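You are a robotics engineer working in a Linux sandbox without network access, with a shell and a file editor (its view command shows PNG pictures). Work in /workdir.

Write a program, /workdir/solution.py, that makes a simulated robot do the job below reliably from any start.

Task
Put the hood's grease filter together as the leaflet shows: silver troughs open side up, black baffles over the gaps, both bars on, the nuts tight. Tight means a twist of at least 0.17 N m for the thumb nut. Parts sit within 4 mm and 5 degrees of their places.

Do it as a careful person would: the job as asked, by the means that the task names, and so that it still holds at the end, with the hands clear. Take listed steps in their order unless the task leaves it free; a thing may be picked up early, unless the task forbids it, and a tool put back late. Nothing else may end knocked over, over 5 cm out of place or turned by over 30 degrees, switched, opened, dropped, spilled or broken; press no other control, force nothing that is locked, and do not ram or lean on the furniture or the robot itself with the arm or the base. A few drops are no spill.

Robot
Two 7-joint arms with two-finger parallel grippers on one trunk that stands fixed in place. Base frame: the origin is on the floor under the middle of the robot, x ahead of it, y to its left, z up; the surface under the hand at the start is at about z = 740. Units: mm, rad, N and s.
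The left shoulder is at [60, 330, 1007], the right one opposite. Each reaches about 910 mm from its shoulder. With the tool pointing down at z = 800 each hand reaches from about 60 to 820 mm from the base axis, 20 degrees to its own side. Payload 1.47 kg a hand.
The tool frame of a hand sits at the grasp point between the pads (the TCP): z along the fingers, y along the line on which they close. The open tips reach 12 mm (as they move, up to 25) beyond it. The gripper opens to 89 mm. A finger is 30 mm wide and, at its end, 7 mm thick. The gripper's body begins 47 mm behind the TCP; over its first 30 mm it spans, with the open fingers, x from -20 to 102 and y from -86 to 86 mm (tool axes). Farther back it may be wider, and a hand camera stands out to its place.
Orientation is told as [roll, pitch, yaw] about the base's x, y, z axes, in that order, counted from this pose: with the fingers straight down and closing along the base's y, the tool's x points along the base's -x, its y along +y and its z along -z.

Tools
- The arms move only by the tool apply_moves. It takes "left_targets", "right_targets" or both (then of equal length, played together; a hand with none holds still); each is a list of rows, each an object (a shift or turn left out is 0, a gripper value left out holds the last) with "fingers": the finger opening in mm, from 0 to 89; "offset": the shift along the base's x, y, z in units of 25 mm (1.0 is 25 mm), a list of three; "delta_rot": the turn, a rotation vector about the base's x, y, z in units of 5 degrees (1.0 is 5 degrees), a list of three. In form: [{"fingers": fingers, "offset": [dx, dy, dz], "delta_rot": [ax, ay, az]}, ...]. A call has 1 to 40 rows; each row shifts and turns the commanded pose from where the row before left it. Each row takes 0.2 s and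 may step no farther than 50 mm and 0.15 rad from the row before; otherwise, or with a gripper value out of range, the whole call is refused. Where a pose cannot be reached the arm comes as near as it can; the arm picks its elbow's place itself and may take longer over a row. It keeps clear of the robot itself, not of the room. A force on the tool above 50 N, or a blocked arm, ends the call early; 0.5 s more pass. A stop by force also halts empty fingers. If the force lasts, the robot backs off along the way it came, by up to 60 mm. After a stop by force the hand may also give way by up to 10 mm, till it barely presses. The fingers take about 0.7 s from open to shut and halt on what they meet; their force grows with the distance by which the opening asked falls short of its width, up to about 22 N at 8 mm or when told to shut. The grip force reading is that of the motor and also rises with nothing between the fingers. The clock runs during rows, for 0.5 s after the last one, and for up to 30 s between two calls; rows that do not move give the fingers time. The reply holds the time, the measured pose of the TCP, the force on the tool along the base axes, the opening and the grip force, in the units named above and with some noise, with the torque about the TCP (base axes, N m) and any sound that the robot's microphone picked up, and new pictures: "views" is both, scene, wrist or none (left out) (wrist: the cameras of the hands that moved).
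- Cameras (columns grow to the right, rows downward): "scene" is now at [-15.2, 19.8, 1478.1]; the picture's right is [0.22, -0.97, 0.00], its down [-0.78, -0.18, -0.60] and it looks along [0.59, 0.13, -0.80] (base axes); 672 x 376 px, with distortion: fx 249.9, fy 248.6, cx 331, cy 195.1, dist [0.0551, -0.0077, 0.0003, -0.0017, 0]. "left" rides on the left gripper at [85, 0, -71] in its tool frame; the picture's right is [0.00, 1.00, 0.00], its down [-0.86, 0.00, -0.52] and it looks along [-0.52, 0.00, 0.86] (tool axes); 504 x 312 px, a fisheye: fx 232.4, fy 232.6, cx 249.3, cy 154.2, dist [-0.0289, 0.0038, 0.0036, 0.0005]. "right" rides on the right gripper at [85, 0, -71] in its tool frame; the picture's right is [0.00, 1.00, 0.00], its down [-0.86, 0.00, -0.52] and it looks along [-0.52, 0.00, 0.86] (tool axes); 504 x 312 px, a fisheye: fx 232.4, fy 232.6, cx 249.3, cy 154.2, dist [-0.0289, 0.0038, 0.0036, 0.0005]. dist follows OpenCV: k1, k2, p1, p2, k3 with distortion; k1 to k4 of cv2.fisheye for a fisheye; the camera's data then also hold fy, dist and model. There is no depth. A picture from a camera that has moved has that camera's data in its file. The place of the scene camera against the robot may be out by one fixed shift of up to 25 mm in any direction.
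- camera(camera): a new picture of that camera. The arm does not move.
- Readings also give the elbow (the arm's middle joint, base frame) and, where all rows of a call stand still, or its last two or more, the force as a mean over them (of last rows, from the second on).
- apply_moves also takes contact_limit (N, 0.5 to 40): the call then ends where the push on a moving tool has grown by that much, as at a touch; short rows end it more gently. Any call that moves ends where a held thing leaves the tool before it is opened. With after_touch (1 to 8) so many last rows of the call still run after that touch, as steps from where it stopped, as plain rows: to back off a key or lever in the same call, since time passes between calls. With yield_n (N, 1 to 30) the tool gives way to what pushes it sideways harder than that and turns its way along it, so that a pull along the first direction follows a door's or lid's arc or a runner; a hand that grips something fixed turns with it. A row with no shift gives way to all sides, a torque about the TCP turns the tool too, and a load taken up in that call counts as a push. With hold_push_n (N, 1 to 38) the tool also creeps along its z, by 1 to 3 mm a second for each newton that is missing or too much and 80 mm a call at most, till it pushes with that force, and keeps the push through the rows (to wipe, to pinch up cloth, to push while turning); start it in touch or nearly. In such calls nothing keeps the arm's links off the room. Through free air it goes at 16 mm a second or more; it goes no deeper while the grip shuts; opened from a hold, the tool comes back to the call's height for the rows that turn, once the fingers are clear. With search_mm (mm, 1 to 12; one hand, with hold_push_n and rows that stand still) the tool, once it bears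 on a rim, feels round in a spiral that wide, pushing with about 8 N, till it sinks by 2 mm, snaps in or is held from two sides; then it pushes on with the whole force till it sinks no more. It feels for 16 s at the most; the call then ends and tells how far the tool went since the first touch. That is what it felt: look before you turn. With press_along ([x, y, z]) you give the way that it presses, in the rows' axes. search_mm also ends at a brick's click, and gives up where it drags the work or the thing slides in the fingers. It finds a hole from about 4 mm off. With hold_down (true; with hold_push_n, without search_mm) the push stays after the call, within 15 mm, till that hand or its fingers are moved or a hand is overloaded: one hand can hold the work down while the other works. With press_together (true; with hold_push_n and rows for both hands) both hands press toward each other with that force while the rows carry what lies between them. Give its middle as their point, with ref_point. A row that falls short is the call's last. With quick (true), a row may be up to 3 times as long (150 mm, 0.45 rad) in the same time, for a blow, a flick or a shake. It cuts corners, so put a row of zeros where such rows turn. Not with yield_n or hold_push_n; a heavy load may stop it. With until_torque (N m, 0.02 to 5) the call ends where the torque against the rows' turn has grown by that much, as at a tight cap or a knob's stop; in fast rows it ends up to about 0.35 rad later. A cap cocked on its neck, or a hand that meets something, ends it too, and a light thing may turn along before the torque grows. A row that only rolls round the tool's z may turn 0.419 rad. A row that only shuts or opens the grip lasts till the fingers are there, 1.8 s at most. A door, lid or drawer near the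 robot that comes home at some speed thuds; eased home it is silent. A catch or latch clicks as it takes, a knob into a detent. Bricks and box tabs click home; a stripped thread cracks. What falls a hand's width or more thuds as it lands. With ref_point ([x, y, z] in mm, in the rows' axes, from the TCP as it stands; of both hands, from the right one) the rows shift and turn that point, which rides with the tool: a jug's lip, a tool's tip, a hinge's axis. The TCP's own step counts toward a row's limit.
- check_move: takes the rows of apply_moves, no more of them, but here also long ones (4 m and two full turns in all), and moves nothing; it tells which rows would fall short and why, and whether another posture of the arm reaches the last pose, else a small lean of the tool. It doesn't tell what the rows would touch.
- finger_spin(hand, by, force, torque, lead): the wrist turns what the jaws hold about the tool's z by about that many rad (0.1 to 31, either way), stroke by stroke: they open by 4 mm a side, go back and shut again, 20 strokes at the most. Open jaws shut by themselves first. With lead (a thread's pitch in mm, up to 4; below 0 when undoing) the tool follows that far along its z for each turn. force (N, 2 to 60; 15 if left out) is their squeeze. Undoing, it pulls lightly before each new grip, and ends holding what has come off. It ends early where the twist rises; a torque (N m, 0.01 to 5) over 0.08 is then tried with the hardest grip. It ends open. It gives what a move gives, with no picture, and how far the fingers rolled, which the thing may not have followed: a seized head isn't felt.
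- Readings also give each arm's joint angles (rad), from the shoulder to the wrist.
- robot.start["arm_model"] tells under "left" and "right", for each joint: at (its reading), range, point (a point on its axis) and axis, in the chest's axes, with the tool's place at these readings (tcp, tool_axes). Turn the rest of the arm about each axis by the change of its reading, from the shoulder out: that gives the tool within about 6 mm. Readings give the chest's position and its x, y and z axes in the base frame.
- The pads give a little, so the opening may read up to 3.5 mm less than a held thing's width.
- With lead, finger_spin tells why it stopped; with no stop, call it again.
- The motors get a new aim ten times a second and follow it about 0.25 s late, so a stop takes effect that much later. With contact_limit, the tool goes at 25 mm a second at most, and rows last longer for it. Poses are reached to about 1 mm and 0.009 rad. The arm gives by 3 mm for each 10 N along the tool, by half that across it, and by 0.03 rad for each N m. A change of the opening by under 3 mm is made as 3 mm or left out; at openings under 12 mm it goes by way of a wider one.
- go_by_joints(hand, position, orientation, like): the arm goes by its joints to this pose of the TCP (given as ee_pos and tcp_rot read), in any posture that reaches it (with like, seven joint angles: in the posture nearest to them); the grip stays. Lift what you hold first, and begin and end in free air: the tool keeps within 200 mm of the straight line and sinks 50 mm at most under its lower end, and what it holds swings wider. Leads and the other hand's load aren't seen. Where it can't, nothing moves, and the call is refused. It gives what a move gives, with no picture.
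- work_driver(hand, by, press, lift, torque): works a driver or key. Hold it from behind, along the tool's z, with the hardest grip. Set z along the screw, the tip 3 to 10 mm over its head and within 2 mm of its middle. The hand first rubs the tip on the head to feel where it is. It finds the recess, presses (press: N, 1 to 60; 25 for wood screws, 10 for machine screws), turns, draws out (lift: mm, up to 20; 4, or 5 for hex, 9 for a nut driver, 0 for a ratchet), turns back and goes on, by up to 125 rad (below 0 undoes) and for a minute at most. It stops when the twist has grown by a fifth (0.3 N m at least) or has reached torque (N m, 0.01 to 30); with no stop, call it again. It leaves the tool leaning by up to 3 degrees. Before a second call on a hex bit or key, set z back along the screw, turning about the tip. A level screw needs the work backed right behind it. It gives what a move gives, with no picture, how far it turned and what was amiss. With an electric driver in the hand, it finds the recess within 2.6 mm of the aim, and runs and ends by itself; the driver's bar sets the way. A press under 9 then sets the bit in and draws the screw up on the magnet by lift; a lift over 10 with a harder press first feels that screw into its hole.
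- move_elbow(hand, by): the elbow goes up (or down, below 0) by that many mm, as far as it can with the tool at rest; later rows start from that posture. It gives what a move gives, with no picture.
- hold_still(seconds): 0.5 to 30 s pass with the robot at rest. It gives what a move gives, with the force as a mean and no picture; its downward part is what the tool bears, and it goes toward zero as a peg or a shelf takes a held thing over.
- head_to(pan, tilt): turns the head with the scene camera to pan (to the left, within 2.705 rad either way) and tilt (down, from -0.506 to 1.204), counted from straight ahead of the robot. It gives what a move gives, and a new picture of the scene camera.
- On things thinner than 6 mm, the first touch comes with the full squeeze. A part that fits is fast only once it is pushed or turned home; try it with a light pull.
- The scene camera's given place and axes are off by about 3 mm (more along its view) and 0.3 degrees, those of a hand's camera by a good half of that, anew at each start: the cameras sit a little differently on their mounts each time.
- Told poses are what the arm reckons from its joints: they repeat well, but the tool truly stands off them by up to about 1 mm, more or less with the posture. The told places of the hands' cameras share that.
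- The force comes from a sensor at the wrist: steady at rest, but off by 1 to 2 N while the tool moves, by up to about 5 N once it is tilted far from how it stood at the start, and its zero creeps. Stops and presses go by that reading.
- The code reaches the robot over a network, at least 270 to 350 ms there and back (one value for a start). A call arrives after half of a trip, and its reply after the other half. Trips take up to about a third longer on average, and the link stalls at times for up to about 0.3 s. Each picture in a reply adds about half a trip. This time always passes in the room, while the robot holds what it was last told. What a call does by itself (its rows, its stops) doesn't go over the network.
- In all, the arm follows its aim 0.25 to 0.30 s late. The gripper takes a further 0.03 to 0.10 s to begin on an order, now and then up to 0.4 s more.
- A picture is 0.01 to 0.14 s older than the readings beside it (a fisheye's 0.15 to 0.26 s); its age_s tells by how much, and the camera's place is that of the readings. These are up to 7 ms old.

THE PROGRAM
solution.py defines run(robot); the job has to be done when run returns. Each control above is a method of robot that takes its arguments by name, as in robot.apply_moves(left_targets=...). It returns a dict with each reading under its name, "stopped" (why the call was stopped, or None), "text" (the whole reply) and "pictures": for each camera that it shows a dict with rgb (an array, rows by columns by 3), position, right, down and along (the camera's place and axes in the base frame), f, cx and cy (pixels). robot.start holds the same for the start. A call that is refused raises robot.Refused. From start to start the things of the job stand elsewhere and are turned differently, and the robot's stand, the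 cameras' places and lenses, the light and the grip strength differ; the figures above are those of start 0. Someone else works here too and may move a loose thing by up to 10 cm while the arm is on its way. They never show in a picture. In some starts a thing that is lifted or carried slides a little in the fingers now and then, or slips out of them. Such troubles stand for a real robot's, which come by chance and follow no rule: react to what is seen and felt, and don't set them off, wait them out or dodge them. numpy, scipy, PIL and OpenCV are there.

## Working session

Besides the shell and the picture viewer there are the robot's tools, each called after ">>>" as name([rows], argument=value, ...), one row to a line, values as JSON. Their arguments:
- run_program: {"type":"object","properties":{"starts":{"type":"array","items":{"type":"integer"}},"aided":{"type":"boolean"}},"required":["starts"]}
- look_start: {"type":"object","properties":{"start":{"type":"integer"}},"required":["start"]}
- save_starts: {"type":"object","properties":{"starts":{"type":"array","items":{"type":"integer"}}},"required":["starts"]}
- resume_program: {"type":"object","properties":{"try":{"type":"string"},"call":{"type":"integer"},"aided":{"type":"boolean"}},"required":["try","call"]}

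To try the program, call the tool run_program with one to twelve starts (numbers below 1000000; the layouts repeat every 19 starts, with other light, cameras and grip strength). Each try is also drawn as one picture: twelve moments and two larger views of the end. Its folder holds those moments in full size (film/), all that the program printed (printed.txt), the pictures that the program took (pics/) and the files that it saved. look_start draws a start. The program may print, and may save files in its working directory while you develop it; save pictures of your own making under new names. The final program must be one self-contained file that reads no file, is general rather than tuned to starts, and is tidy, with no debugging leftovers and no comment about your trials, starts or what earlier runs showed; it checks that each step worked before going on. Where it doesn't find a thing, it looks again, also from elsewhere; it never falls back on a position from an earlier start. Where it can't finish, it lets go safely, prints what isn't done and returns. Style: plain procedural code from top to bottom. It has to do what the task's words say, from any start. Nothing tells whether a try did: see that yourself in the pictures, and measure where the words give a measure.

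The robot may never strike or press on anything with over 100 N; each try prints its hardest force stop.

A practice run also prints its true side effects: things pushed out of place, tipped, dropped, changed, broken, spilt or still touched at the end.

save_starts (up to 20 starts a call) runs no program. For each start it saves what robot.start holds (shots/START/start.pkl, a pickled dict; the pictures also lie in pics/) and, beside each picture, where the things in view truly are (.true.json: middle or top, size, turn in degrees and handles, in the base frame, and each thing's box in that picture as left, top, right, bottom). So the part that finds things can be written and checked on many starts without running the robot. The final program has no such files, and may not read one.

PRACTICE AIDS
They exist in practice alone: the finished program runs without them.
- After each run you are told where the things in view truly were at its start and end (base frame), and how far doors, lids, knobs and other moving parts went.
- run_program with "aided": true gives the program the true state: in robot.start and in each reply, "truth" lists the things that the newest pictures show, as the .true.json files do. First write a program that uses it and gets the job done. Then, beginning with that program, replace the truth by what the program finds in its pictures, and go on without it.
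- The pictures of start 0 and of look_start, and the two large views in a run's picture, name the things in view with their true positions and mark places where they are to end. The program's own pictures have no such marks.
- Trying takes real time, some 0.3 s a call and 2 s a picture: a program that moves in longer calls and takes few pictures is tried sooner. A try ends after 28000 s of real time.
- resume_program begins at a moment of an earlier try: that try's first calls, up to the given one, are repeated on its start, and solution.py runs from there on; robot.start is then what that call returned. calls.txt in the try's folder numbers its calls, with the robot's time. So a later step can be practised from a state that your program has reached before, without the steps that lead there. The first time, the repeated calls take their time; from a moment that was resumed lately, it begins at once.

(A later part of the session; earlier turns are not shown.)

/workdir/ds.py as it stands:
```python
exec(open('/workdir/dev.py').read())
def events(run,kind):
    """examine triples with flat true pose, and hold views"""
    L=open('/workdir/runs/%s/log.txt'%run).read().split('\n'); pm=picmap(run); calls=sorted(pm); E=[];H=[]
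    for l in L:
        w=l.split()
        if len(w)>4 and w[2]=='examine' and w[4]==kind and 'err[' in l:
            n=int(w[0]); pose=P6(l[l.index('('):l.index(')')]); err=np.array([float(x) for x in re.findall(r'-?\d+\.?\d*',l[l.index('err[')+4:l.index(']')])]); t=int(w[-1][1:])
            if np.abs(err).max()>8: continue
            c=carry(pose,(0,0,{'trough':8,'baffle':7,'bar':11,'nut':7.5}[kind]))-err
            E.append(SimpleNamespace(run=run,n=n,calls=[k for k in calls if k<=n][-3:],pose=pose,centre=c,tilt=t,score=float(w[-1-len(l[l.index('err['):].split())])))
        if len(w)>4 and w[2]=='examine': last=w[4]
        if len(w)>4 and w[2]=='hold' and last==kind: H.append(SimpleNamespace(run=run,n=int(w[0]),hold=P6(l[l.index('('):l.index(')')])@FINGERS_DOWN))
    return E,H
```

```bash
cd /workdir && sed -n 200,342p runs/035_start204/log.txt | grep -v " aim " | cut -c1-200
```

```text
 578   936    near (437.9 287.7 767.2 | 0.11 1.97 90.14) seen 0.81 0.7
 583   945    shut [437.9, 287.9, 767.2] F[-0.5, 0.8, 0.7] T[-0.25, -0.03, -0.01] w30.8 
 587   952    down (434.7 286.7 765.3 | 0.00 0.00 90.00) above 7.1 True
 595   960 examine left baffle (437.6 301.1 731.7 | 0.36 1.68 89.97) 0.73 
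 596   960    grip w31/44 room 5.0 shallow 7.0 exact 0 cost -3.2
 598   963    near (437.8 272.1 767.2 | 0.36 1.68 89.97) seen 0.81 0.5
 603   971    shut [438.0, 272.7, 767.1] F[-1.1, 1.0, 0.8] T[-0.28, -0.13, -0.01] w30.8 
 607   978    down (434.7 271.7 765.3 | 0.00 0.00 90.00) above 3.1 True
 615   988 examine left baffle (437.5 300.8 732.2 | 0.38 1.96 90.02) 0.73 
 616   988    grip w31/44 room 5.0 shallow 7.0 exact 0 cost -4.0
 618   991    near (437.7 287.0 767.3 | 0.38 1.96 90.02) seen 0.83 0.3
 623   999    shut [438.2, 287.7, 767.2] F[-0.6, 1.2, 0.4] T[-0.19, -0.1, 0.02] w30.8 
 627  1006    down (434.7 286.7 765.3 | 0.00 0.00 90.00) above 3.6 True
 635  1015 examine left baffle (437.7 300.9 731.5 | 1.44 1.64 89.50) 0.79 
 636  1015    grip w31/44 room 5.0 shallow 7.0 exact 0 cost -1.7
 638  1018    near (438.1 241.9 767.8 | 1.44 1.64 89.50) seen 0.85 3.7
 643  1026    shut [437.5, 242.1, 767.6] F[-0.7, 0.5, 0.3] T[0.07, -0.08, 0.05] w31.3 
 647  1034    down (434.7 241.7 765.3 | 0.00 0.00 90.00) above 2.8 True
 655  1044 examine left baffle (437.6 300.7 731.5 | 1.12 1.67 89.90) 0.77 
 656  1044    grip w31/44 room 5.0 shallow 7.0 exact 0 cost -2.5
 658  1047    near (438.2 256.8 767.5 | 1.12 1.67 89.90) seen 0.83 3.1
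 663  1055    shut [437.5, 256.3, 767.3] F[-0.8, 0.5, 0.7] T[0.05, -0.09, 0.07] w31.3 
 667  1062    down (434.7 256.7 765.3 | 0.00 0.00 90.00) above 2.9 True
 675  1073 examine left baffle (437.2 301.4 731.1 | -0.31 1.32 89.98) 0.76 
 676  1073    grip w31/44 room 5.0 shallow 7.0 exact 0 cost -1.7
 678  1076    near (437.0 242.3 767.1 | -0.31 1.32 89.98) seen 0.79 1.5
 681  1082    shut [436.1, 241.9, 767.1] F[-0.7, 0.9, 0.3] T[-0.17, -0.11, 0.02] w30.8 
 682  1083 SETBACK the left arm was stopped: stopped in row 4 (left hand): the held thing left the tool; the commanded pose is now the measured one | [436.2, 242.0, 822.7] F[-0.6, 0.4, -0.4] T[-0.06, 
 682  1083    truth []
 705  1119 stock frame (614.5 51.1 740.0 | -0.00 -0.00 92.05) 1.21 ['1.21', '0.99', '0.95'] leaflet [855.  46.] 0.98 3
 705  1119     trough 
 705  1119     baffle (439,298,742|0.88)
 705  1119     bar (679,-372,747|1.02) (664,452,747|0.94)
 705  1119     nut (510,-336,744|0.85) (498,-226,744|0.77) (514,-170,744|0.72) (536,-278,744|0.72)
 713  1144 examine left baffle (440.0 298.2 737.8 | -15.39 3.12 89.56) 0.73 
 714  1144    grip w31/44 room 5.0 shallow 7.0 exact 0 cost -3.2
 716  1147    near (430.6 270.2 772.8 | -15.39 3.12 89.56) seen 0.76 1.0
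 721  1156    shut [430.3, 269.6, 773.3] F[-0.1, 0.3, 0.0] T[-0.06, 0.0, 0.01] w2.7 
 721  1156 SETBACK the fingers did not get hold of the baffle | [430.3, 269.6, 773.3] F[-0.1, 0.3, 0.0] T[-0.06, 0.0, 0.01] w2.7 
 721  1156    truth []
 745  1192 stock frame (614.2 51.4 740.0 | 0.00 -0.00 92.06) 1.24 ['1.24', '0.98', '0.88'] leaflet [855.  46.] 0.98 3
 745  1192     trough 
 745  1192     baffle (453,299,739|0.96)
 745  1192     bar (679,-372,748|1.06) (663,452,747|0.94)
 745  1192     nut (498,-230,744|0.90) (508,-330,744|0.86) (534,-268,753|0.68) (514,-170,744|0.67)
 753  1216 examine left baffle (453.7 300.3 731.7 | 3.31 1.63 89.98) 0.75 
 754  1216    grip w31/44 room 5.0 shallow 7.0 exact 0 cost -1.0
 756  1220    near (455.7 226.3 768.4 | 3.31 1.63 89.98) seen 0.87 4.3
 761  1228    shut [455.7, 226.6, 769.2] F[-0.2, 1.0, -0.2] T[-0.15, -0.03, 0.02] w31.3 
 765  1236    down (434.2 -23.6 765.3 | 0.00 0.00 90.00) above 4.2 True
 773  1245 examine left baffle (437.0 50.7 731.3 | 0.15 1.62 89.78) 0.75 
 774  1245    grip w31/44 room 5.0 shallow 7.0 exact 0 cost -2.5
 776  1249    near (436.9 6.7 767.2 | 0.15 1.62 89.78) seen 0.81 1.0
 781  1257    shut [436.8, 6.3, 767.3] F[-0.2, 0.2, -0.4] T[-0.07, -0.04, 0.01] w31.3 
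 785  1265    down (434.2 6.4 765.3 | 0.00 0.00 90.00) above 3.1 True
 793  1274 examine left baffle (437.5 51.4 731.4 | -1.30 1.66 90.09) 0.74 
 794  1274    grip w31/44 room 5.0 shallow 7.0 exact 0 cost -1.7
 796  1277    near (436.8 -7.6 767.8 | -1.30 1.66 90.09) seen 0.80 2.1
 800  1284    shut [437.6, -7.5, 767.1] F[-0.3, 0.5, 0.2] T[-0.12, -0.03, 0.0] w31.3 
 804  1292    down (434.2 -8.6 765.3 | 0.00 0.00 90.00) above 2.8 True
 812  1301 examine left baffle (437.7 50.9 731.4 | -0.27 1.62 89.86) 0.73 
 813  1301    grip w31/44 room 5.0 shallow 7.0 exact 0 cost -2.5
 815  1305    near (437.4 6.9 767.3 | -0.27 1.62 89.86) seen 0.78 1.6
 818  1311    shut [436.9, 7.4, 767.4] F[0.0, 0.3, -0.4] T[-0.09, -0.03, 0.02] w31.3 
 822  1318    down (434.2 6.4 765.3 | 0.00 0.00 90.00) above 3.3 True
 830  1327 examine left baffle (437.0 50.4 731.9 | -1.43 1.96 90.13) 0.73 
 831  1327    grip w31/44 room 5.0 shallow 7.0 exact 0 cost -3.2
 833  1330    near (436.2 21.6 767.6 | -1.43 1.96 90.13) seen 0.81 0.4
 838  1339    shut [436.2, 21.9, 767.1] F[-0.6, 0.3, 0.1] T[-0.04, -0.04, 0.02] w31.3 
 842  1346    down (434.2 21.4 765.3 | 0.00 0.00 90.00) above 3.4 True
 850  1356 examine left baffle (437.6 49.4 731.6 | -0.40 1.74 90.08) 0.72 
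 851  1356    grip w31/44 room 5.0 shallow 7.0 exact 0 cost -3.2
 853  1360    near (437.4 20.5 767.2 | -0.40 1.74 90.08) seen 0.78 0.8
 858  1368    shut [437.1, 20.6, 767.2] F[-0.6, 0.3, -0.4] T[-0.09, -0.12, 0.02] w30.8 
 862  1376    down (434.2 21.4 765.3 | 0.00 0.00 90.00) above 3.6 True
 870  1384 examine left baffle (437.5 52.9 735.0 | -7.87 -3.07 90.79) 0.70 
 871  1384    grip w31/44 room 5.0 shallow 7.0 exact 0 cost -2.5
 873  1388    near (432.6 66.0 770.0 | -7.87 -3.07 90.79) seen 0.80 12.2
 873  1388 SETBACK the baffle is no longer where it was | [425.4, 63.1, 830.4] F[-1.0, -0.1, -0.2] T[0.02, -0.16, 0.01] w44.4 
 873  1388    truth []
 896  1428 stock frame (614.5 51.3 740.0 | 0.00 0.00 92.02) 1.23 ['1.23', '1.01', '0.92'] leaflet [855.  46.] 0.98 3
 896  1428     trough 
 896  1428     baffle (434,52,738|0.85)
 896  1428     bar (679,-372,748|1.07) (663,452,748|0.98)
 896  1428     nut (508,-336,744|0.90) (498,-228,744|0.90) (514,-168,744|0.90) (534,-276,753|0.89)
 904  1453 examine left baffle (438.0 51.8 731.4 | -7.36 1.44 90.07) 0.75 
 907  1456    near (437.1 52.0 777.0 | 0.00 0.00 60.00) seen 0.86 1.0
 911  1467    dragged [-36.  -2.   0.] [401.9, 50.0, 776.0] F[0.8, -0.2, 2.6] T[-0.03, -0.07, 0.02] w0.0 
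 918  1474 examine left baffle (407.4 49.3 731.0 | 6.49 1.48 87.73) 0.80 
 921  1478    near (408.2 49.5 773.3 | 0.00 0.00 60.00) seen 0.73 1.0
 926  1490    dragged [-36.  -2.   0.] [373.3, 47.6, 769.1] F[0.5, -0.1, 2.7] T[0.11, -0.07, 0.01] w0.0 
 933  1498 examine left baffle (374.3 47.1 729.2 | 2.87 0.46 84.89) 0.75 
 936  1501    near (374.6 47.1 772.3 | 0.00 0.00 60.00) seen 0.86 1.4
 939  1507 SETBACK the fingers met something on their way to the baffle | [375.3, 47.0, 776.1] F[-0.6, 0.0, -0.4] T[0.0, -0.09, 0.0] w0.0 stopped in row 9 (left hand): the force on the tool changed by
 939  1507    truth []
 963  1544 stock frame (614.5 51.5 740.0 | -0.00 -0.00 92.01) 1.20 ['1.20', '1.02', '0.97'] leaflet [855.  46.] 0.98 3
 963  1544     trough 
 963  1544     baffle (373,46,733|1.02)
 963  1544     bar (679,-372,747|1.04) (664,452,748|0.94)
 963  1544     nut (510,-336,744|0.86) (498,-226,744|0.85) (534,-268,753|0.75) (510,-168,744|0.71)
 971  1568 examine left baffle (377.2 46.8 728.3 | 2.41 0.08 80.93) 0.79 
 974  1572    near (377.4 46.7 771.9 | 0.00 0.00 60.00) seen 0.83 1.2
 980  1584    dragged [-36.  -2.   0.] [341.5, 44.2, 769.4] F[0.2, 0.1, 2.6] T[0.05, -0.12, 0.01] w0.0 
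 987  1591 examine left baffle (342.4 45.3 724.2 | -0.98 -2.14 78.60) 0.72 
 990  1594    near (342.2 44.9 771.1 | 0.00 0.00 60.00) seen 0.89 1.4
 994  1605    dragged [-36.  -2.   0.] [306.6, 42.3, 769.5] F[0.7, 0.4, 2.8] T[0.01, -0.02, 0.0] w0.0 
1001  1612 examine left baffle (306.6 43.5 724.0 | 6.19 -2.04 77.41) 0.69 
1004  1615    near (307.3 42.8 772.0 | 0.00 0.00 60.00) seen 0.74 2.7
1009  1626    dragged [-36.  -2.   0.] [271.5, 40.5, 769.0] F[0.4, -0.4, 2.7] T[0.08, -0.09, 0.0] w0.0 
1016  1633 examine left baffle (272.5 42.6 721.0 | -1.81 -3.71 76.20) 0.71 
1019  1636    near (272.2 41.9 770.6 | 0.00 0.00 60.00) seen 0.87 2.2
1025  1649    dragged [-36.  -2.   0.] [235.7, 40.2, 766.3] F[-0.9, -0.1, 0.0] T[0.02, -0.07, 0.0] w0.0 
1032  1656 examine left baffle (216.7 -44.9 718.8 | 14.86 -4.15 75.60) 0.00 
1032  1656 SETBACK the baffle is not where it was seen | [206.1, 20.3, 823.7] F[-0.8, -0.5, -0.6] T[0.07, -0.1, 0.0] w88.7 
1032  1656    truth []
1055  1694 stock frame (614.5 51.5 740.0 | 0.00 -0.00 92.02) 1.27 ['1.27', '0.99', '0.91'] leaflet [855.  46.] 0.98 3
1055  1694     trough 
1055  1694     baffle (613,75,750|1.20)
1055  1694     bar (679,-372,747|1.06) (664,452,748|0.96)
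1055  1694     nut (498,-228,744|0.90) (508,-330,744|0.81) (534,-268,753|0.66) (514,-168,744|0.65)
1063  1720 examine left baffle (614.8 75.2 750.3 | -3.57 -0.27 1.73) 0.86 
1063  1720 SETBACK the baffle is not where it was seen | [645.0, 41.9, 826.5] F[-0.1, -0.4, -0.2] T[0.07, -0.02, 0.0] w88.7 
1063  1720    truth []
```

```bash
cd /workdir && ls runs/035_start204/pics | sed -n 1,6p; ls runs/035_start204/pics | wc -l; cat dev.py | head -80; cat mont.py; cat sv.py; cat aid.py
```

```text
000_left.json
000_left.png
000_right.json
000_right.png
000_scene.json
000_scene.png
968
import glob,json,pickle,os,sys
for _f in sorted(glob.glob('/workdir/src/*.py')): exec(compile(open(_f).read(),_f,'exec'))
def loadpic(path):
    p=json.load(open(path+'.json')); p['rgb']=cv2.imread(path+'.png')[:,:,::-1].copy(); return p
def save(name,ims,cols=2):
    H=max(i.shape[0] for i in ims); W=max(i.shape[1] for i in ims); rows=(len(ims)+cols-1)//cols
    M=np.zeros((rows*H,cols*W,3),np.uint8)
    for k,i in enumerate(ims): M[k//cols*H:k//cols*H+i.shape[0],k%cols*W:k%cols*W+i.shape[1]]=i
    cv2.imwrite('/workdir/tmp/'+name,M[:,:,::-1])
def draw(view,parts,s=2,mask=False,label=''):
    im=cv2.resize(view.rgb,None,fx=s,fy=s,interpolation=cv2.INTER_CUBIC)
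    if mask:
        for c in cv2.findContours(cv2.resize(view.open,None,fx=s,fy=s),cv2.RETR_LIST,cv2.CHAIN_APPROX_NONE)[0]: cv2.drawContours(im,[c],0,(0,255,255),1)
    col={'frame':(0,255,0),'trough':(0,200,255),'baffle':(255,0,255),'bar':(255,255,0),'nut':(255,0,0)}
    for k,pose in parts:
        e=edges_from(k,(inverse(pose)@view.camera)[:3,3]); uv=project(view,carry(pose,e[:,:3]))
        for u in uv[in_sight(view,uv)]:
            x,y=int((u[0]+.5)*s),int((u[1]+.5)*s); im[y:y+1+(s>=2),x:x+1+(s>=2)]=col.get(k,(255,255,255))
    cv2.putText(im,label,(3,14),0,0.45,(0,255,0),1)
    return im
DATA={int(p.split('start')[1].split('/')[0]):p for p in sorted(glob.glob('/workdir/runs/*/data.pkl'))}
def data(n): return pickle.load(open(DATA[n],'rb'))
def views_of(L): return [make_view(p,w,np.eye(4)) for h,p,w,t in L]
exec(open('/workdir/aid.py').read())
def put(im,txt):
    im=im.copy(); cv2.putText(im,str(txt),(3,14),0,0.45,(0,255,0),1); return im
def match(parts,pose,kinds,tol=6):
    for p in parts:
        if p.kind in kinds and apart(p.pose,pose)<tol and (p.kind=='nut' or abs((yaw_of(p.pose)-yaw_of(pose)+90)%180-90)<3): return p
def balanced(D):
    V=views_of(D['survey']); W=[]
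    for h in (0,1):
        px=np.vstack([v.log[v.open>0][::20] for v in V[5*h:5*h+5]]); px=px[px[:,0]>np.median(px[:,0])]; u=px[:,0]-px[:,1]
        g=px[u<np.percentile(u,50)]; w=np.median(g-g[:,1:2],0); W.append(w)
        for v in V[5*h:5*h+5]: v.log=v.log-w
    return V,W
def patch(v,c,r=30,s=3,parts=()):
    u=project(v,np.array(c,float)); im=draw(v,parts,s) if parts else cv2.resize(v.rgb,None,fx=s,fy=s,interpolation=cv2.INTER_CUBIC)
    return cv2.getRectSubPix(im,(2*r*s,2*r*s),(float(u[0]*s),float(u[1]*s)))
import re
def P6(s):
    v=[float(x) for x in re.findall(r'-?\d+\.?\d*',s)]; p=shift(*v[:3]); p[:3,:3]=Rotation.from_euler('xyz',v[3:6],degrees=True).as_matrix(); return p
def mounts(run):
    return {l.split()[3]:P6(l[l.index('('):l.index(')')]) for l in open('/workdir/runs/%s/log.txt'%run) if ' cal ' in l}
def rv(run,n,w):
    f=glob.glob('/workdir/runs/%s/pics/%03d_*.png'%(run,n))[0][:-4]; return make_view(loadpic(f),w,mounts(run)[f.split('_')[-1]])
def picmap(run):
    calls=[int(l.split()[0]) for l in open('/workdir/runs/%s/calls.txt'%run) if l.split()[3]=='camera']
    files=sorted((f[:-4] for f in glob.glob('/workdir/runs/%s/pics/*.png'%run) if '/000_' not in f),key=lambda f:int(f.split('/')[-1].split('_')[0]))
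    return dict(zip(calls,files))
def rv(run,n,w):
    f=picmap(run)[n]; return make_view(loadpic(f),w,mounts(run).get(f.split('_')[-1],np.eye(4)))
import sys,cv2,numpy as np
# mont.py out scale cols rot files
out=sys.argv[1]; s=float(sys.argv[2]); cols=int(sys.argv[3]); rot=int(sys.argv[4])
ims=[]
for f in sys.argv[5:]:
    im=cv2.imread(f)
    if rot: im=im[::-1,::-1].copy()
    im=cv2.resize(im,None,fx=s,fy=s,interpolation=cv2.INTER_CUBIC if s>=1 else cv2.INTER_AREA)
    cv2.putText(im,f.split('/')[-1][:-4] ,(3,14),0,0.45,(0,255,0),1)
    ims.append(im)
H=max(i.shape[0] for i in ims); W=max(i.shape[1] for i in ims)
rows=(len(ims)+cols-1)//cols
M=np.zeros((rows*H,cols*W,3),np.uint8)
for k,i in enumerate(ims): M[k//cols*H:k//cols*H+i.shape[0],k%cols*W:k%cols*W+i.shape[1]]=i
cv2.imwrite(out,M)
# replay of surveys from logged runs
exec(open('/workdir/ds.py').read()); OFFLINE=1; exec(open('/workdir/dbg.py').read())
def surveys(run):
    L=open('/workdir/runs/%s/log.txt'%run).read().split('\n'); pm=picmap(run); calls=sorted(pm); out=[]; filled=[]; frame=None; cal={}
    for l in L:
        w=l.split()
        if len(w)<4: continue
        if w[2]=='cal': cal[w[3]]=P6(l[l.index('('):l.index(')')])
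        if w[2]=='seat' and (w[3],int(w[4])) not in filled: filled.append((w[3],int(w[4])))
        if w[2]=='stock':
            out.append(SimpleNamespace(run=run,n=int(w[0]),files=[pm[k] for k in calls if k<=int(w[0])][-10:],filled=list(filled),frame=P6(l[l.index('('):l.index(')')]),cal=dict(cal)))
    return out
class R:
    def check_move(s,**k): return {'every row is in reach':1}
def load_survey(s):
    V=[make_view(loadpic(f),89,s.cal.get(f.split('_')[-1],np.eye(4))) for f in s.files]
    for own in (V[:5],V[5:]):
        c=white_of(own)
        for v in own: v.log-=c
    job=SimpleNamespace(robot=R(),hand=None,held=None,frame=thing('frame',s.frame),leaflet=None,loose=[],filled=list(s.filled),doubts=[],home=None)
    return job,V
import pickle
KIND={'filter frame':'frame','silver trough':'trough','black baffle':'baffle','clamp bar':'bar','thumb nut':'nut'}
def truth_parts(T):
    out=[]
    for t in T:
        if t['name'] not in KIND: continue
        k=KIND[t['name']]; c=t['centre']
        out.append(SimpleNamespace(kind=k,tilt=t['tilt'],pose=shift(c[0],c[1],c[2]-t['size'][2]/2)@turn(z=t['yaw']+(90 if k in('trough','baffle') else 0))))
    return out
def newjob(robot):
    return SimpleNamespace(robot=robot,reading=robot.start,mount_error={'left':np.eye(4),'right':np.eye(4)})
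def show(p): return '(%.1f %.1f %.1f | %.2f %.2f %.2f)'%(*p[:3,3],*Rotation.from_matrix(p[:3,:3]).as_euler('xyz',degrees=True))
def info(job,h):
    r=job.reading; return '%s F%s T%s w%.1f %s'%(r[h+'_ee_pos'],r[h+'_wrist_force'],r[h+'_ft_torque'],r[h+'_gripper_width'],' | '.join(l for l in r['text'].split('\n') if not l.startswith(('left','right','time','chest','head'))))
```

```bash
cd /workdir && for s in 194 207 198; do echo == $s; grep -n "SETBACK" runs/035_start$s/log.txt | head -12 | cut -c1-240; done
```

```text
== 194
106: 268   469 SETBACK the right arm was stopped: stopped in row 6 (right hand): the held thing left the tool; the commanded pose is now the measured one | [580.6, -63.7, 824.1] F[-0.2, 0.2, 0.2] T[-0.04, -0.02, 0.02] w0.0 stopped in row 6 
114: 297   523 SETBACK the baffle is not where it was seen | [592.7, 4.0, 824.7] F[0.1, 0.0, -0.1] T[0.01, 0.02, 0.01] w88.7 
122: 326   580 SETBACK the baffle is not where it was seen | [655.9, -117.1, 824.7] F[0.4, 0.5, 0.5] T[-0.09, 0.06, 0.02] w88.7 
130: 355   636 SETBACK the baffle is not where it was seen | [592.2, 1.9, 825.2] F[0.0, -0.2, 0.6] T[0.04, -0.02, 0.0] w88.7 
138: 384   692 SETBACK the baffle is not where it was seen | [467.1, 40.8, 833.4] F[-0.2, -0.2, 0.1] T[0.02, -0.03, 0.02] w88.7 
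146: 415   757 SETBACK the baffle is not where it was seen | [652.0, -114.5, 824.0] F[0.3, 0.2, 0.6] T[-0.03, 0.02, 0.02] w88.7 
154: 444   814 SETBACK the baffle is not where it was seen | [544.7, -5.9, 824.6] F[-0.2, -0.6, 0.3] T[0.09, -0.06, 0.01] w88.7 
162: 473   873 SETBACK the baffle is not where it was seen | [467.5, 41.3, 833.0] F[0.0, 0.2, 0.3] T[-0.04, 0.0, 0.03] w88.7 
180: 529   972 SETBACK the baffle is not where it was seen | [651.9, -118.5, 824.9] F[-0.4, 0.5, 1.0] T[-0.08, -0.08, 0.03] w88.7 
188: 558  1029 SETBACK the baffle is not where it was seen | [497.8, -13.5, 823.4] F[0.1, -0.4, -0.2] T[0.07, -0.01, 0.0] w88.7 
196: 587  1088 SETBACK the baffle is not where it was seen | [475.0, 7.0, 839.7] F[-0.2, 0.6, 0.4] T[-0.1, -0.05, 0.03] w88.7 
204: 616  1146 SETBACK the baffle is not where it was seen | [497.4, -13.4, 823.9] F[-0.3, -0.6, -0.5] T[0.11, -0.07, 0.0] w88.7 
== 207
35: 113   205 SETBACK the fingers met something on their way to the trough | [616.9, 356.4, 779.2] F[-0.2, -0.2, 0.2] T[0.03, -0.02, 0.0] w35.5 stopped in row 9 (left hand): the force on the tool changed by as much as was asked; the command
312: 780  1624 SETBACK the nut does not find its stud | [524.0, 272.8, 811.9] F[-0.5, -0.4, -0.4] T[0.09, -0.05, 0.01] w24.5 
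377: 936  1899 SETBACK the nut does not get tight | [516.2, 266.3, 824.5] F[-0.8, -0.7, -0.2] T[0.11, -0.13, 0.02] w38.0 
399:1001  2044 SETBACK the left arm falls short of its aim | [498.9, 265.3, 830.0] F[-0.6, -0.8, -0.7] T[0.12, -0.08, 0.03] w24.8 
414:1037  2119 SETBACK the nut is not where it was seen | [699.5, 303.9, 837.4] F[-0.3, 0.0, -0.3] T[0.0, -0.04, 0.03] w88.8 
422:1068  2190 SETBACK the nut is not where it was seen | [530.1, 33.8, 855.9] F[-1.2, 0.0, -0.1] T[-0.01, -0.18, 0.03] w88.8 
430:1099  2265 SETBACK the nut is not where it was seen | [684.6, 289.9, 854.9] F[-0.6, -0.4, -0.2] T[0.06, -0.1, 0.04] w88.8 
438:1130  2336 SETBACK the nut is not where it was seen | [527.2, 33.4, 863.7] F[-0.3, 0.1, -0.3] T[0.0, -0.07, 0.04] w88.8 
470:1220  2675 SETBACK the nut is not where it was seen | [528.8, 32.7, 859.8] F[-0.1, -0.4, -0.1] T[0.08, -0.02, 0.03] w88.8 
478:1251  2746 SETBACK the nut is not where it was seen | [512.2, 276.8, 854.7] F[-0.5, -0.4, -0.4] T[0.08, -0.1, 0.02] w88.8 
486:1282  2815 SETBACK the nut is not where it was seen | [511.8, 279.9, 854.9] F[-0.4, -0.2, -0.2] T[0.07, -0.08, 0.01] w88.8 
494:1313  2883 SETBACK the nut is not where it was seen | [683.7, 290.0, 854.6] F[0.0, 0.0, -0.1] T[0.03, -0.01, 0.02] w88.8 
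== 198
61: 171   311 SETBACK the trough could not be set down | [382.6, 73.1, 806.1] F[0.5, 0.0, 0.2] T[0.02, 0.06, 0.0] w0.0 stopped in row 5 (left hand): the held thing left the tool; the commanded pose is now the measured one
179: 452   810 SETBACK the right arm falls short of its aim | [572.7, -75.4, 843.5] F[0.6, 0.4, -0.4] T[-0.08, 0.07, 0.01] w24.4 
247: 608  1554 SETBACK the left arm was stopped: stopped in row 27 (left hand): the force on the tool passed its limit at 50 N (the readings are from after the stop); the commanded pose is now the measured one | [881.8, 224.0, 880.2] F[-2.5
255: 637  1620 SETBACK the nut is not where it was seen | [479.1, -690.7, 863.1] F[0.2, 0.1, -0.1] T[-0.06, 0.01, 0.03] w88.3 stops so far: 1, the hardest at 50 N
262: 661  1676 SETBACK the left arm was stopped: stopped in row 27 (left hand): the force on the tool passed its limit at 50 N (the readings are from after the stop); the commanded pose is now the measured one | [874.2, 151.4, 874.0] F[-3.2
270: 690  1743 SETBACK the nut is not where it was seen | [475.2, -691.3, 863.8] F[0.2, 0.6, -0.2] T[-0.11, 0.01, 0.03] w88.3 stops so far: 2, the hardest at 50 N
280: 724  1822 SETBACK the nut is no longer where it was | [402.3, -699.7, 844.7] F[0.1, 0.4, -0.3] T[-0.11, -0.02, 0.0] w38.4 stops so far: 2, the hardest at 50 N
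287: 748  1883 SETBACK the left arm was stopped: stopped in row 27 (left hand): the force on the tool passed its limit at 50 N (the readings are from after the stop); the commanded pose is now the measured one | [876.2, 172.1, 874.1] F[-2.5
297: 780  1960 SETBACK the nut is no longer where it was | [502.0, -721.9, 870.9] F[0.6, 0.6, -0.1] T[-0.07, 0.07, 0.07] w37.9 stops so far: 3, the hardest at 50 N
309: 819  2050 SETBACK the fingers did not get hold of the nut | [446.9, -704.8, 815.9] F[0.1, 0.1, -0.4] T[-0.11, 0.0, 0.02] w0.0 stops so far: 3, the hardest at 50 N
316: 844  2112 SETBACK the left arm was stopped: stopped in row 27 (left hand): the force on the tool passed its limit at 50 N (the readings are from after the stop); the commanded pose is now the measured one | [876.9, 204.7, 875.4] F[-2.5
326: 876  2188 SETBACK the nut is no longer where it was | [406.7, -683.1, 847.0] F[0.0, 0.4, 0.0] T[-0.1, 0.03, -0.01] w37.7 stops so far: 4, the hardest at 50 N
```

```bash
cd /workdir && sed -n 96,140p runs/035_start194/log.txt | grep -v " aim "| cut -c1-200; echo; echo ==== 207; sed -n 255,415p runs/035_start207/log.txt | grep -v " aim " | cut -c1-170
```

```text
 243   426    frame (550.2 26.6 739.9 | -0.00 0.00 9.82) 0.88 
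 247   433    laid 10.7 [571.6, 46.5, 789.7] F[0.2, 0.2, 0.4] T[0.0, 0.03, 0.01] w30.8 stopped in row 5 (right han
 248   441    stir -0.6 [571.5, 45.9, 778.3] F[0.9, -2.1, 0.9] T[-0.08, -0.02, 0.02] w30.8 
 252   446    seat baffle 2 (1.1 -0.1 -0.4 | -0.56 -0.11 -0.16) 0.95
 258   454 examine right baffle (656.9 -223.6 748.7 | -1.11 -0.81 97.50) 0.81 
 259   454    grip w31/44 room 5.0 shallow 0.0 exact 1 cost -10.5
 261   457    near (654.6 -208.8 775.6 | 0.00 0.00 -82.41) seen 0.85 2.2
 266   465    shut [654.3, -208.7, 775.2] F[0.3, 0.3, 0.4] T[-0.1, -0.01, 0.05] w30.8 
 268   469 SETBACK the right arm was stopped: stopped in row 6 (right hand): the held thing left the tool; the commanded pose is now the measured one | [580.6, -63.7, 824.1] F[-0.2, 0.2, 0.2] T[-0.04,
 268   469    truth []
 291   505 stock frame (549.8 26.0 740.0 | 0.00 -0.00 9.77) 1.25 ['1.25', '0.80', '0.82'] leaflet [800.  48.] 0.98 3
 291   505     trough 
 291   505     baffle (724,-216,747|1.13) (621,38,749|1.02)
 291   505     bar (619,-368,747|1.08) (627,456,748|1.01)
 291   505     nut (476,-222,753|0.89) (452,-370,744|0.87) (494,-282,753|0.80) (456,-182,744|0.74)
 297   523 examine left baffle (621.1 37.8 750.5 | 4.35 0.02 99.59) 0.82 
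 297   523 SETBACK the baffle is not where it was seen | [592.7, 4.0, 824.7] F[0.1, 0.0, -0.1] T[0.01, 0.02, 0.01] w88.7 
 297   523    truth []
 320   560 stock frame (550.1 25.9 740.0 | -0.00 0.00 9.83) 1.29 ['1.29', '0.85', '0.84'] leaflet [800.  48.] 0.98 3
 320   560     trough 
 320   560     baffle (724,-217,747|1.07) (621,-149,743|0.65)
 320   560     bar (620,-367,748|1.01) (627,456,748|0.92)
 320   560     nut (458,-180,753|0.90) (494,-282,753|0.90) (476,-224,753|0.90) (454,-372,744|0.90)
 326   580 examine right baffle (615.4 -137.3 738.9 | -2.08 5.83 95.29) 0.69 
 326   580 SETBACK the baffle is not where it was seen | [655.9, -117.1, 824.7] F[0.4, 0.5, 0.5] T[-0.09, 0.06, 0.02] w88.7 
 326   580    truth []
 349   617 stock frame (550.0 26.1 740.0 | -0.00 0.00 9.80) 1.26 ['1.26', '0.80', '0.75'] leaflet [800.  48.] 0.98 3
 349   617     trough 
 349   617     baffle (724,-216,746|1.03) (621,38,749|1.04)
 349   617     bar (619,-367,747|1.06) (627,456,747|0.96)
 349   617     nut (496,-284,753|0.90) (476,-220,753|0.90) (454,-372,744|0.84) (458,-186,744|0.74)
 355   636 examine left baffle (621.5 37.8 747.7 | 2.42 -2.09 99.92) 0.86 
 355   636 SETBACK the baffle is not where it was seen | [592.2, 1.9, 825.2] F[0.0, -0.2, 0.6] T[0.04, -0.02, 0.0] w88.7 
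 355   636    truth []
 378   673 stock frame (549.8 26.0 740.0 | -0.00 -0.00 9.74) 1.22 ['1.22', '0.78', '0.73'] leaflet [800.  48.] 0.98 3
 378   673     trough 
 378   673     baffle (723,-216,748|1.14) (437,5,758|0.70)
 378   673     bar (619,-368,747|1.09) (627,456,747|1.00)
 378   673     nut (476,-222,753|0.90) (452,-370,744|0.84) (494,-282,753|0.82) (456,-182,744|0.79)
 384   692 examine right baffle (433.4 11.5 752.4 | -21.95 -0.52 99.35) 0.00 
 384   692 SETBACK the baffle is not where it was seen | [467.1, 40.8, 833.4] F[-0.2, -0.2, 0.1] T[0.02, -0.03, 0.02] w88.7 
 384   692    truth []
 407   730 stock frame (550.0 26.2 740.0 | -0.00 0.00 9.78) 1.27 ['1.27', '0.85', '0.84'] leaflet [800.  48.] 0.98 3

==== 207
 650  1453    tap [1.8 1.2] 778.1 True [-0.2, -0.6, 0.0] -0.5
 655  1460    tap [-1.2  1.4] 778.2 True [-0.1, -0.8, -0.1] -0.5
 660  1466    tap [ 2.2 -1. ] 778.0 True [-0.3, -0.9, 0.1] -0.6
 665  1473    tap [3.  0.2] 778.3 True [-0.1, -0.4, -0.1] -0.8
 670  1480    tap [-1.4 -1.4] 777.9 True [-0.4, -0.8, 0.0] -0.9
 675  1486    tap [-2.8 -1. ] 778.0 True [-0.4, -1.0, -0.2] -0.8
 680  1492    tap [-3.   0.6] 778.0 True [0.0, -0.7, -0.1] -0.6
 685  1499    tap [ 1.4 -2. ] 778.4 True [0.2, -0.6, -0.3] -0.8
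 690  1505    tap [-1.  -0.2] 778.1 True [-0.6, -1.2, 0.0] -0.3
 694  1511    tap [1. 0.] 778.1 True [-0.9, -0.6, -0.1] -0.4
 697  1515    tap [-2.  -2.2] 777.9 True [-0.4, -0.5, 0.1] -0.4
 701  1520    tap [-0.8 -2.2] 778.0 True [-0.1, -0.7, 0.3] -0.6
 706  1527    tap [-2. -1.] 777.8 True [-0.3, -0.6, 0.0] -0.9
 709  1531    tap [-0.6 -1.2] 778.0 True [-0.2, -1.0, -0.1] -0.9
 714  1538    tap [-2.8 -2. ] 778.1 True [-0.1, -0.5, 0.2] -0.4
 718  1543    tap [-2.2  0. ] 778.0 True [-0.2, -1.0, 0.0] -0.7
 722  1548    tap [-3.6 -0.4] 778.0 True [-0.2, -0.8, -0.1] -0.7
 725  1553    tap [-2.6  1.6] 778.2 True [-0.2, -0.8, -0.1] -0.5
 730  1559    tap [-1.6 -1.2] 778.2 True [-0.1, -0.8, -0.1] -1.1
 735  1566    tap [-1.4 -3. ] 778.0 True [-0.4, -0.5, 0.2] -0.8
 740  1572    tap [-0.2  0.2] 778.0 True [0.0, -0.3, -0.3] -0.6
 744  1578    tap [0.6 1.4] 778.1 True [-0.3, -0.6, -0.2] -0.7
 749  1584    tap [ 0.  -2.8] 778.0 True [-0.4, -0.8, 0.4] -0.5
 754  1591    tap [ 0.4 -1.2] 778.1 True [-0.3, -0.5, 0.1] -0.6
 759  1597    tap [1.6 2.4] 778.2 True [0.0, -0.6, 0.3] -0.6
 764  1604    tap [-4.2  0.8] 778.2 True [0.0, -0.4, 0.0] -0.7
 769  1610    tap [-4.  -1.6] 778.0 True [-0.1, -0.3, -0.1] -0.6
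 774  1617    tap [-3.  -0.8] 778.0 True [-0.9, -0.2, 0.6] -0.6
 779  1623    tap [ 3.4 -1.4] 778.1 True [-0.4, -0.2, -0.3] -0.7
 780  1624 SETBACK the nut does not find its stud | [524.0, 272.8, 811.9] F[-0.5, -0.4, -0.4] T[0.09, -0.05, 0.01] w24.5 
 780  1624    truth []
 784  1632    down (470.5 323.0 765.3 | 0.00 0.06 90.00) above 4.4 True
 808  1671 stock frame (608.1 149.0 740.0 | -0.00 -0.00 91.79) 0.94 ['0.94', '0.73', '0.78'] leaflet [850. 160.] 0.93 3
 808  1671     trough 
 808  1671     baffle 
 808  1671     bar 
 808  1671     nut (472,322,744|0.90) (502,-174,744|0.64)
 814  1696    frame (606.6 149.8 739.5 | 0.00 0.01 91.55) 0.70 
 815  1696    grip w5/11 room 2.9 shallow 0.0 exact 0 cost 18.2
 817  1700    near (603.0 282.4 775.7 | 0.00 0.00 -178.45) seen 0.70 1.7
 821  1708    shut [603.5, 282.4, 775.1] F[-0.3, -0.3, 0.1] T[0.05, -0.04, 0.04] w4.8 
 822  1709    slid [-10.   0.   0.] [595.1, 283.2, 775.2] F[4.1, -0.5, -0.4] T[0.08, -0.05, 0.57] w5.2 
 828  1718    frame (601.0 151.0 740.0 | -0.00 0.01 92.83) 0.66 
 834  1733 examine left nut (472.2 322.7 740.1 | -7.27 -1.26 0.04) 0.92 
 835  1733    grip w25/38 room 5.0 shallow 0.0 exact 1 cost -10.5
 837  1738    near (471.8 324.1 769.9 | 0.00 0.00 120.00) seen 0.77 0.5
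 842  1746    shut [471.7, 323.8, 769.2] F[-0.3, -0.4, -0.4] T[0.1, -0.03, 0.03] w24.5 
 847  1759    hold (-1.5 0.1 29.6 | 0.03 -0.29 -0.00) 0.72
 847  1759    frame (601.8 150.9 740.3 | 0.00 -0.01 92.86) 0.67 
 851  1766    tap [0. 3.] 774.8 True [-0.2, -0.3, -0.2] -0.5
 856  1772    tap [0. 0.] 777.9 True [-0.4, -0.5, -0.5] -0.6
 861  1779    tap [-1.6  0. ] 777.8 True [0.0, -0.4, 0.0] -0.7
 866  1785    tap [1.6 0. ] 777.7 True [-0.4, -0.6, -0.1] -1.0
 870  1790    tap [0.  2.8] 778.0 True [-0.3, -0.7, -0.3] -0.7
 875  1797    tap [ 0.6 -1.2] 777.8 True [-0.3, -0.4, -0.1] -0.9
 878  1801    tap [0.8 1.2] 777.9 True [-0.1, -0.5, -0.1] -0.4
 883  1808    tap [-1.  -1.2] 777.7 True [-0.2, -0.4, 0.1] -0.6
 886  1812    tap [-1.   1.2] 777.7 True [-0.5, -0.8, -0.1] -0.8
 891  1818    tap [ 2.2 -1.2] 778.0 True [0.0, -0.3, -0.1] -0.8
 894  1823    tap [2.6 0.8] 777.7 True [-0.4, -0.6, 0.2] -0.9
 897  1827    tap [-2.6 -1. ] 777.7 True [-0.2, -0.6, -0.1] -1.0
 901  1832    tap [-2.8  0.8] 777.6 True [0.0, -0.9, -0.2] -0.6
 904  1836    tap [-0.2  0. ] 777.6 True [-0.1, -0.5, -0.2] -0.4
 908  1842    tap [-0.4 -2.2] 777.3 True [-0.2, -0.4, 0.0] -0.7
 913  1848    tap [-1.6 -2.2] 777.6 True [-0.1, -0.7, -0.2] -1.0
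 917  1854    tap [ 0.6 -2.6] 777.7 True [0.0, -0.8, 0.0] -0.7
 921  1859    tap [-0.6 -1.2] 777.8 True [-0.6, -0.3, -0.2] -0.9
 924  1863    tap [-0.8 -3.2] 777.3 True [0.3, -0.2, -0.4] -0.8
 927  1868    tap [-2.2  2. ] 777.8 True [-0.3, -0.5, 0.0] -1.2
 932  1874    tap [ 0.  -3.6] 773.6 True [-0.8, -0.5, 0.3] -0.6
 933  1893    spin [516.7, 266.5, 802.9] F[-0.7, -0.3, -0.3] T[0.07, -0.11, 0.02] w0.0 fingers rolled: 1.047 | strokes: 1 | stopped: the grip shut on nothing
 936  1899 SETBACK the nut does not get tight | [516.2, 266.3, 824.5] F[-0.8, -0.7, -0.2] T[0.11, -0.13, 0.02] w38.0 
 936  1899    truth []
 959  1939 stock frame (597.7 150.5 740.0 | -0.00 0.00 92.93) 0.89 ['0.89', '0.74', '0.72'] leaflet [850. 160.] 0.93 3
 959  1939     trough 
 959  1939     baffle 
 959  1939     bar 
 959  1939     nut (542,266,762|0.83) (510,-182,744|0.75)
 967  1971 examine left nut (534.2 266.2 768.5 | -0.70 89.21 3.04) 0.71 
 968  1971    grip w25/38 room 2.7 shallow 0.0 exact 0 cost 3.8
 970  1979    near (556.5 267.6 786.4 | 0.00 -15.00 -176.26) seen 0.81 1.2
 973  1990    shut [556.7, 270.3, 787.1] F[-0.7, 2.4, 1.2] T[0.14, 0.01, 0.49] w26.0 
 977  2000    down (449.0 -15.7 766.8 | 0.00 55.00 135.00) above 2.6 True
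 984  2016    SHORT (466.9 -12.5 832.4 | 0.00 0.00 50.00) [452.9, -14.4, 831.5] F[0.0, -0.4, 0.3] T[0.08, -0.01, 0.02] w88.5 
 985  2016 examine left nut (457.4 -23.1 739.2 | -5.68 -6.26 0.30) 0.93 
 986  2016    grip w25/38 room 5.0 shallow 0.0 exact 1 cost -10.5
 988  2020    near (456.3 -22.2 769.9 | 0.00 0.00 150.00) seen 0.81 0.5
 993  2029    shut [456.2, -22.0, 770.0] F[0.0, -0.1, -0.1] T[0.02, -0.02, 0.03] w24.8 
 998  2039    hold (-0.7 0.1 30.7 | 0.02 0.20 0.00) 0.74
 998  2039    frame (596.1 149.4 739.7 | 0.00 0.00 93.42) 0.72 
1001  2044    truth []
1005  2052    down (456.7 -26.1 765.4 | 0.00 -0.20 135.00) above 4.7 True
1008  2058    SHORT (545.0 525.0 950.0 | 0.00 0.00 90.00) [494.9, 213.5, 878.9] F[-0.3, -0.3, -0.5] T[0.08, -0.06, 0.02] w88.8 
1010  2059    SHORT (705.0 435.0 950.0 | 0.00 0.00 90.00) [495.9, 214.6, 878.7] F[-0.4, -0.2, 0.0] T[0.04, -0.07, 0.02] w88.8 
1012  2061    SHORT (545.0 305.0 950.0 | 0.00 0.00 90.00) [495.5, 215.4, 878.8] F[-0.2, -0.5, -0.2] T[0.08, -0.04, 0.03] w88.8 
1014  2063    SHORT (705.0 175.0 950.0 | 0.00 0.00 90.00) [495.6, 214.4, 879.9] F[-0.1, -0.7, -0.3] T[0.12, -0.02, 0.03] w88.8 
1016  2064    SHORT (545.0 45.0 950.0 | 0.00 0.00 90.00) [496.1, 209.7, 880.8] F[-0.6, -0.4, -0.3] T[0.06, -0.09, 0.03] w88.8 
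1018  2066    SHORT (400.0 400.0 1000.0 | 0.00 0.00 90.00) [490.7, 215.8, 885.1] F[-0.2, -0.5, -0.1] T[0.09, -0.04, 0.03] w88.8 
1029  2087 stock frame (596.1 150.3 740.0 | -0.00 -0.00 93.23) 0.83 ['0.83', '0.73', '0.79'] leaflet [835. 446.] 1.00 3
1029  2087     trough 
1029  2087     baffle 
1029  2087     bar 
1029  2087     nut (690,292,744|0.90) (466,-20,771|0.90)
1037  2119 examine left nut (674.0 275.4 768.8 | -1.99 10.05 60.31) 0.93 
1037  2119 SETBACK the nut is not where it was seen | [699.5, 303.9, 837.4] F[-0.3, 0.0, -0.3] T[0.0, -0.04, 0.03] w88.8 
1037  2119    truth []
```

```bash
cd /workdir && grep -v " aim " runs/035_start207/log.txt | awk '$1>=470 && $1<=650' | cut -c1-190; sed -n '978,1012p' runs/035_start207/calls.txt | cut -c1-220
```

```text
 470   841    BENT [0.716, 1.276, 0.382, 0.351, -0.368, 1.541, -0.717] [0.51, 1.04, 0.613, 0.869, -0.534, 1.358, -0.586] [555.8, 159.8, 864.3] F[0.4, 0.2, -0.4] T[-0.02, 0.12, -0.02] w12.0 
 472   844    BENT [0.668, 1.25, 0.572, 0.424, -0.541, 1.527, -0.677] [0.478, 1.07, 0.726, 0.848, -0.632, 1.398, -0.562] [552.6, 162.4, 867.9] F[0.0, -0.1, -0.8] T[0.02, 0.07, -0.03] w12.0 
 472   844    SHORT (569.5 180.2 860.6 | 0.00 0.00 -89.41) [552.6, 162.4, 867.9] F[0.0, -0.1, -0.8] T[0.02, 0.07, -0.03] w12.0 
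 473   844    hold (-0.4 0.2 32.9 | 0.01 -0.21 0.06) 0.80
 473   844    frame (609.2 148.7 740.0 | 0.00 0.00 90.39) 0.89 
 477   851    laid 0.4 [524.3, 149.4, 797.2] F[-0.2, -1.6, 1.9] T[0.28, 0.11, 0.02] w12.0 stopped in row 8 (right
 481   856    seat bar 1 (-0.7 -0.4 0.4 | 0.23 -0.04 0.03) 0.80
 489   873 examine left bar (680.4 554.0 749.2 | -0.56 -0.19 0.19) 0.84 
 490   873    grip w12/24 room 2.5 shallow 0.0 exact 1 cost -6.8
 492   876    near (680.1 554.1 780.6 | 0.00 -0.00 -179.74) seen 0.88 0.8
 495   882    shut [680.6, 554.3, 780.3] F[-1.0, -0.5, 0.9] T[0.05, -0.28, -0.03] w12.0 
 498   888    hold (-1.1 0.1 32.4 | 0.03 0.16 0.04) 0.77
 498   888    frame (608.9 150.7 739.9 | 0.00 0.00 90.63) 0.73 
 502   895    laid 0.0 [694.3, 149.9, 796.3] F[-0.6, -0.4, -0.5] T[0.08, -0.07, -0.01] w12.0 stopped in row 8 (le
 506   899    seat bar 0 (-0.3 -1.4 0.1 | -0.70 0.28 0.17) 0.77
 510   904    frame (609.3 150.5 739.6 | -0.00 -0.00 90.65) 0.70 
 510   904    seat bar 0 (-0.0 -1.5 -1.2 | 0.51 -0.35 0.23) 0.73
 510   904    seat bar 1 (0.1 -0.6 0.4 | 0.33 0.29 0.21) 0.72
 518   923 examine right nut (517.2 -219.4 748.8 | 3.19 0.20 0.01) 0.87 
 519   923    grip w25/38 room 5.0 shallow 0.0 exact 1 cost -10.5
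 521   928    near (517.2 -220.2 777.9 | 0.00 0.00 -105.00) seen 0.91 0.4
 524   934    shut [517.5, -220.0, 777.3] F[0.2, -0.2, 0.7] T[0.04, 0.08, -0.03] w24.5 
 529   947    hold (-0.5 0.0 29.8 | 0.01 0.02 0.00) 0.94
 529   947    frame (609.1 149.3 740.3 | 0.00 0.01 90.50) 0.84 
 533   954    tap [0. 3.] 777.7 True [0.3, 0.1, 0.8] 0.1
 538   961    tap [0. 0.] 774.3 True [0.3, 0.2, 0.7] 0.2
 539  1023    spin [525.9, 25.0, 802.7] F[0.1, 0.0, 0.4] T[-0.01, 0.08, -0.03] w37.5 fingers rolled: 19.897 | strokes: 7
 540  1083    spin [525.0, 24.7, 801.0] F[0.2, 0.3, 0.3] T[-0.05, 0.1, -0.02] w37.5 fingers rolled: 15.708 | strokes: 6
 541  1107    spin [525.0, 25.6, 800.8] F[0.2, 0.1, 0.6] T[-0.03, 0.1, -0.03] w36.5 fingers rolled: 2.321 | strokes: 3 | stopped: the twist at the wrist rose to the torque asked for
 548  1122    frame (608.9 148.3 740.1 | 0.00 0.00 90.63) 0.83 
 548  1122    seat nut 2 (0.3 -0.1 0.4 | -0.04 -0.42 0.00) 0.87
 556  1142 examine left nut (539.7 -31.7 746.6 | 2.05 0.10 0.00) 0.93 
 557  1142    grip w25/38 room 5.0 shallow 0.0 exact 1 cost -10.5
 559  1148    near (539.9 -32.0 777.9 | 0.00 0.00 120.00) seen 0.81 0.3
 563  1155    shut [539.5, -32.1, 777.0] F[-0.8, -0.7, 0.3] T[0.07, -0.09, 0.0] w24.8 
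 568  1168    hold (-1.5 0.1 30.1 | 0.04 -0.04 -0.00) 0.71
 568  1168    frame (609.4 148.4 739.8 | 0.00 0.00 90.92) 0.75 
 572  1174    tap [0. 3.] 777.2 True [-0.4, -0.9, 0.0] -0.5
 577  1181    tap [0. 0.] 777.2 True [-0.1, -0.6, 0.1] -0.5
 580  1185    tap [-1.6  0. ] 777.3 True [-1.2, -0.6, 0.0] -0.5
 585  1192    tap [1.4 0. ] 775.9 True [-1.7, -1.2, -0.2] -0.4
 590  1199    tap [1.4 0.6] 774.2 True [-0.6, -0.6, -0.1] -0.6
 591  1261    spin [691.4, 274.3, 800.2] F[-0.2, -0.7, -0.2] T[0.11, -0.02, 0.01] w38.0 fingers rolled: 17.453 | strokes: 7
 592  1321    spin [691.1, 274.0, 795.7] F[-0.2, -0.4, -0.2] T[0.07, -0.02, 0.01] w38.0 fingers rolled: 15.533 | strokes: 6
 593  1356    spin [691.5, 273.4, 795.1] F[0.0, -0.7, -0.5] T[0.1, 0.01, 0.01] w37.5 fingers rolled: 4.957 | strokes: 4 | stopped: the twist at the wrist rose to the torque asked for
 600  1368    frame (608.5 149.0 739.7 | -0.00 -0.00 91.03) 0.70 
 600  1368    seat nut 1 (-0.2 -0.5 -0.1 | -0.62 -0.89 0.00) 0.69
 606  1383 examine left nut (537.7 -93.0 747.1 | -0.19 0.26 0.00) 0.93 
 607  1383    grip w25/38 room 5.0 shallow 0.0 exact 1 cost -10.5
 609  1390    near (538.0 -93.0 777.9 | 0.00 0.00 180.00) seen 0.82 0.7
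 613  1397    shut [538.0, -92.9, 777.2] F[-0.3, -1.1, -0.5] T[0.17, -0.05, 0.0] w24.8 
 618  1409    hold (-1.4 0.1 29.8 | 0.00 -0.06 -0.00) 0.71
 618  1409    frame (610.4 149.4 740.7 | -0.00 -0.01 91.19) 0.63 
 621  1415    tap [0. 3.] 775.2 True [0.4, -0.5, 0.7] -0.9
 626  1421    tap [0. 0.] 778.1 True [-0.3, -0.7, -0.5] -0.8
 631  1428    tap [-1.6  0. ] 778.3 True [0.0, -0.6, -0.5] -0.9
 634  1432    tap [1.4 0. ] 778.1 True [-0.4, -1.0, -0.1] -0.5
 639  1438    tap [0.2 1.2] 778.1 True [-0.1, -0.7, -0.2] -0.7
 642  1442    tap [ 0.2 -1.2] 778.3 True [-0.3, -1.0, -0.4] -0.8
 647  1449    tap [0.  2.8] 778.2 True [0.3, -1.1, -0.2] -0.8
 650  1453    tap [1.8 1.2] 778.1 True [-0.2, -0.6, 0.0] -0.5
978 2001.5 s apply_moves
979 2003.3 s apply_moves
980 2008.8 s apply_moves
981 2009.1 s camera
982 2013.0 s apply_moves
983 2013.4 s camera
984 2016.1 s apply_moves
985 2016.4 s camera
986 2018.2 s check_move
987 2020.5 s apply_moves
988 2020.9 s camera
989 2022.4 s apply_moves
990 2023.5 s apply_moves
991 2024.7 s apply_moves
992 2027.4 s apply_moves
993 2029.1 s apply_moves
994 2031.0 s apply_moves
995 2034.3 s apply_moves
996 2034.6 s camera
997 2039.2 s apply_moves
998 2039.5 s camera
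999 2040.9 s apply_moves
1000 2042.0 s apply_moves
1001 2043.9 s apply_moves
1002 2044.4 s check_move
1003 2044.8 s check_move
1004 2047.9 s apply_moves
1005 2051.9 s apply_moves
1006 2053.4 s apply_moves
1007 2055.1 s apply_moves
1008 2057.8 s apply_moves
1009 2058.2 s camera
1010 2059.4 s apply_moves
1011 2059.8 s camera
1012 2061.2 s apply_moves
```

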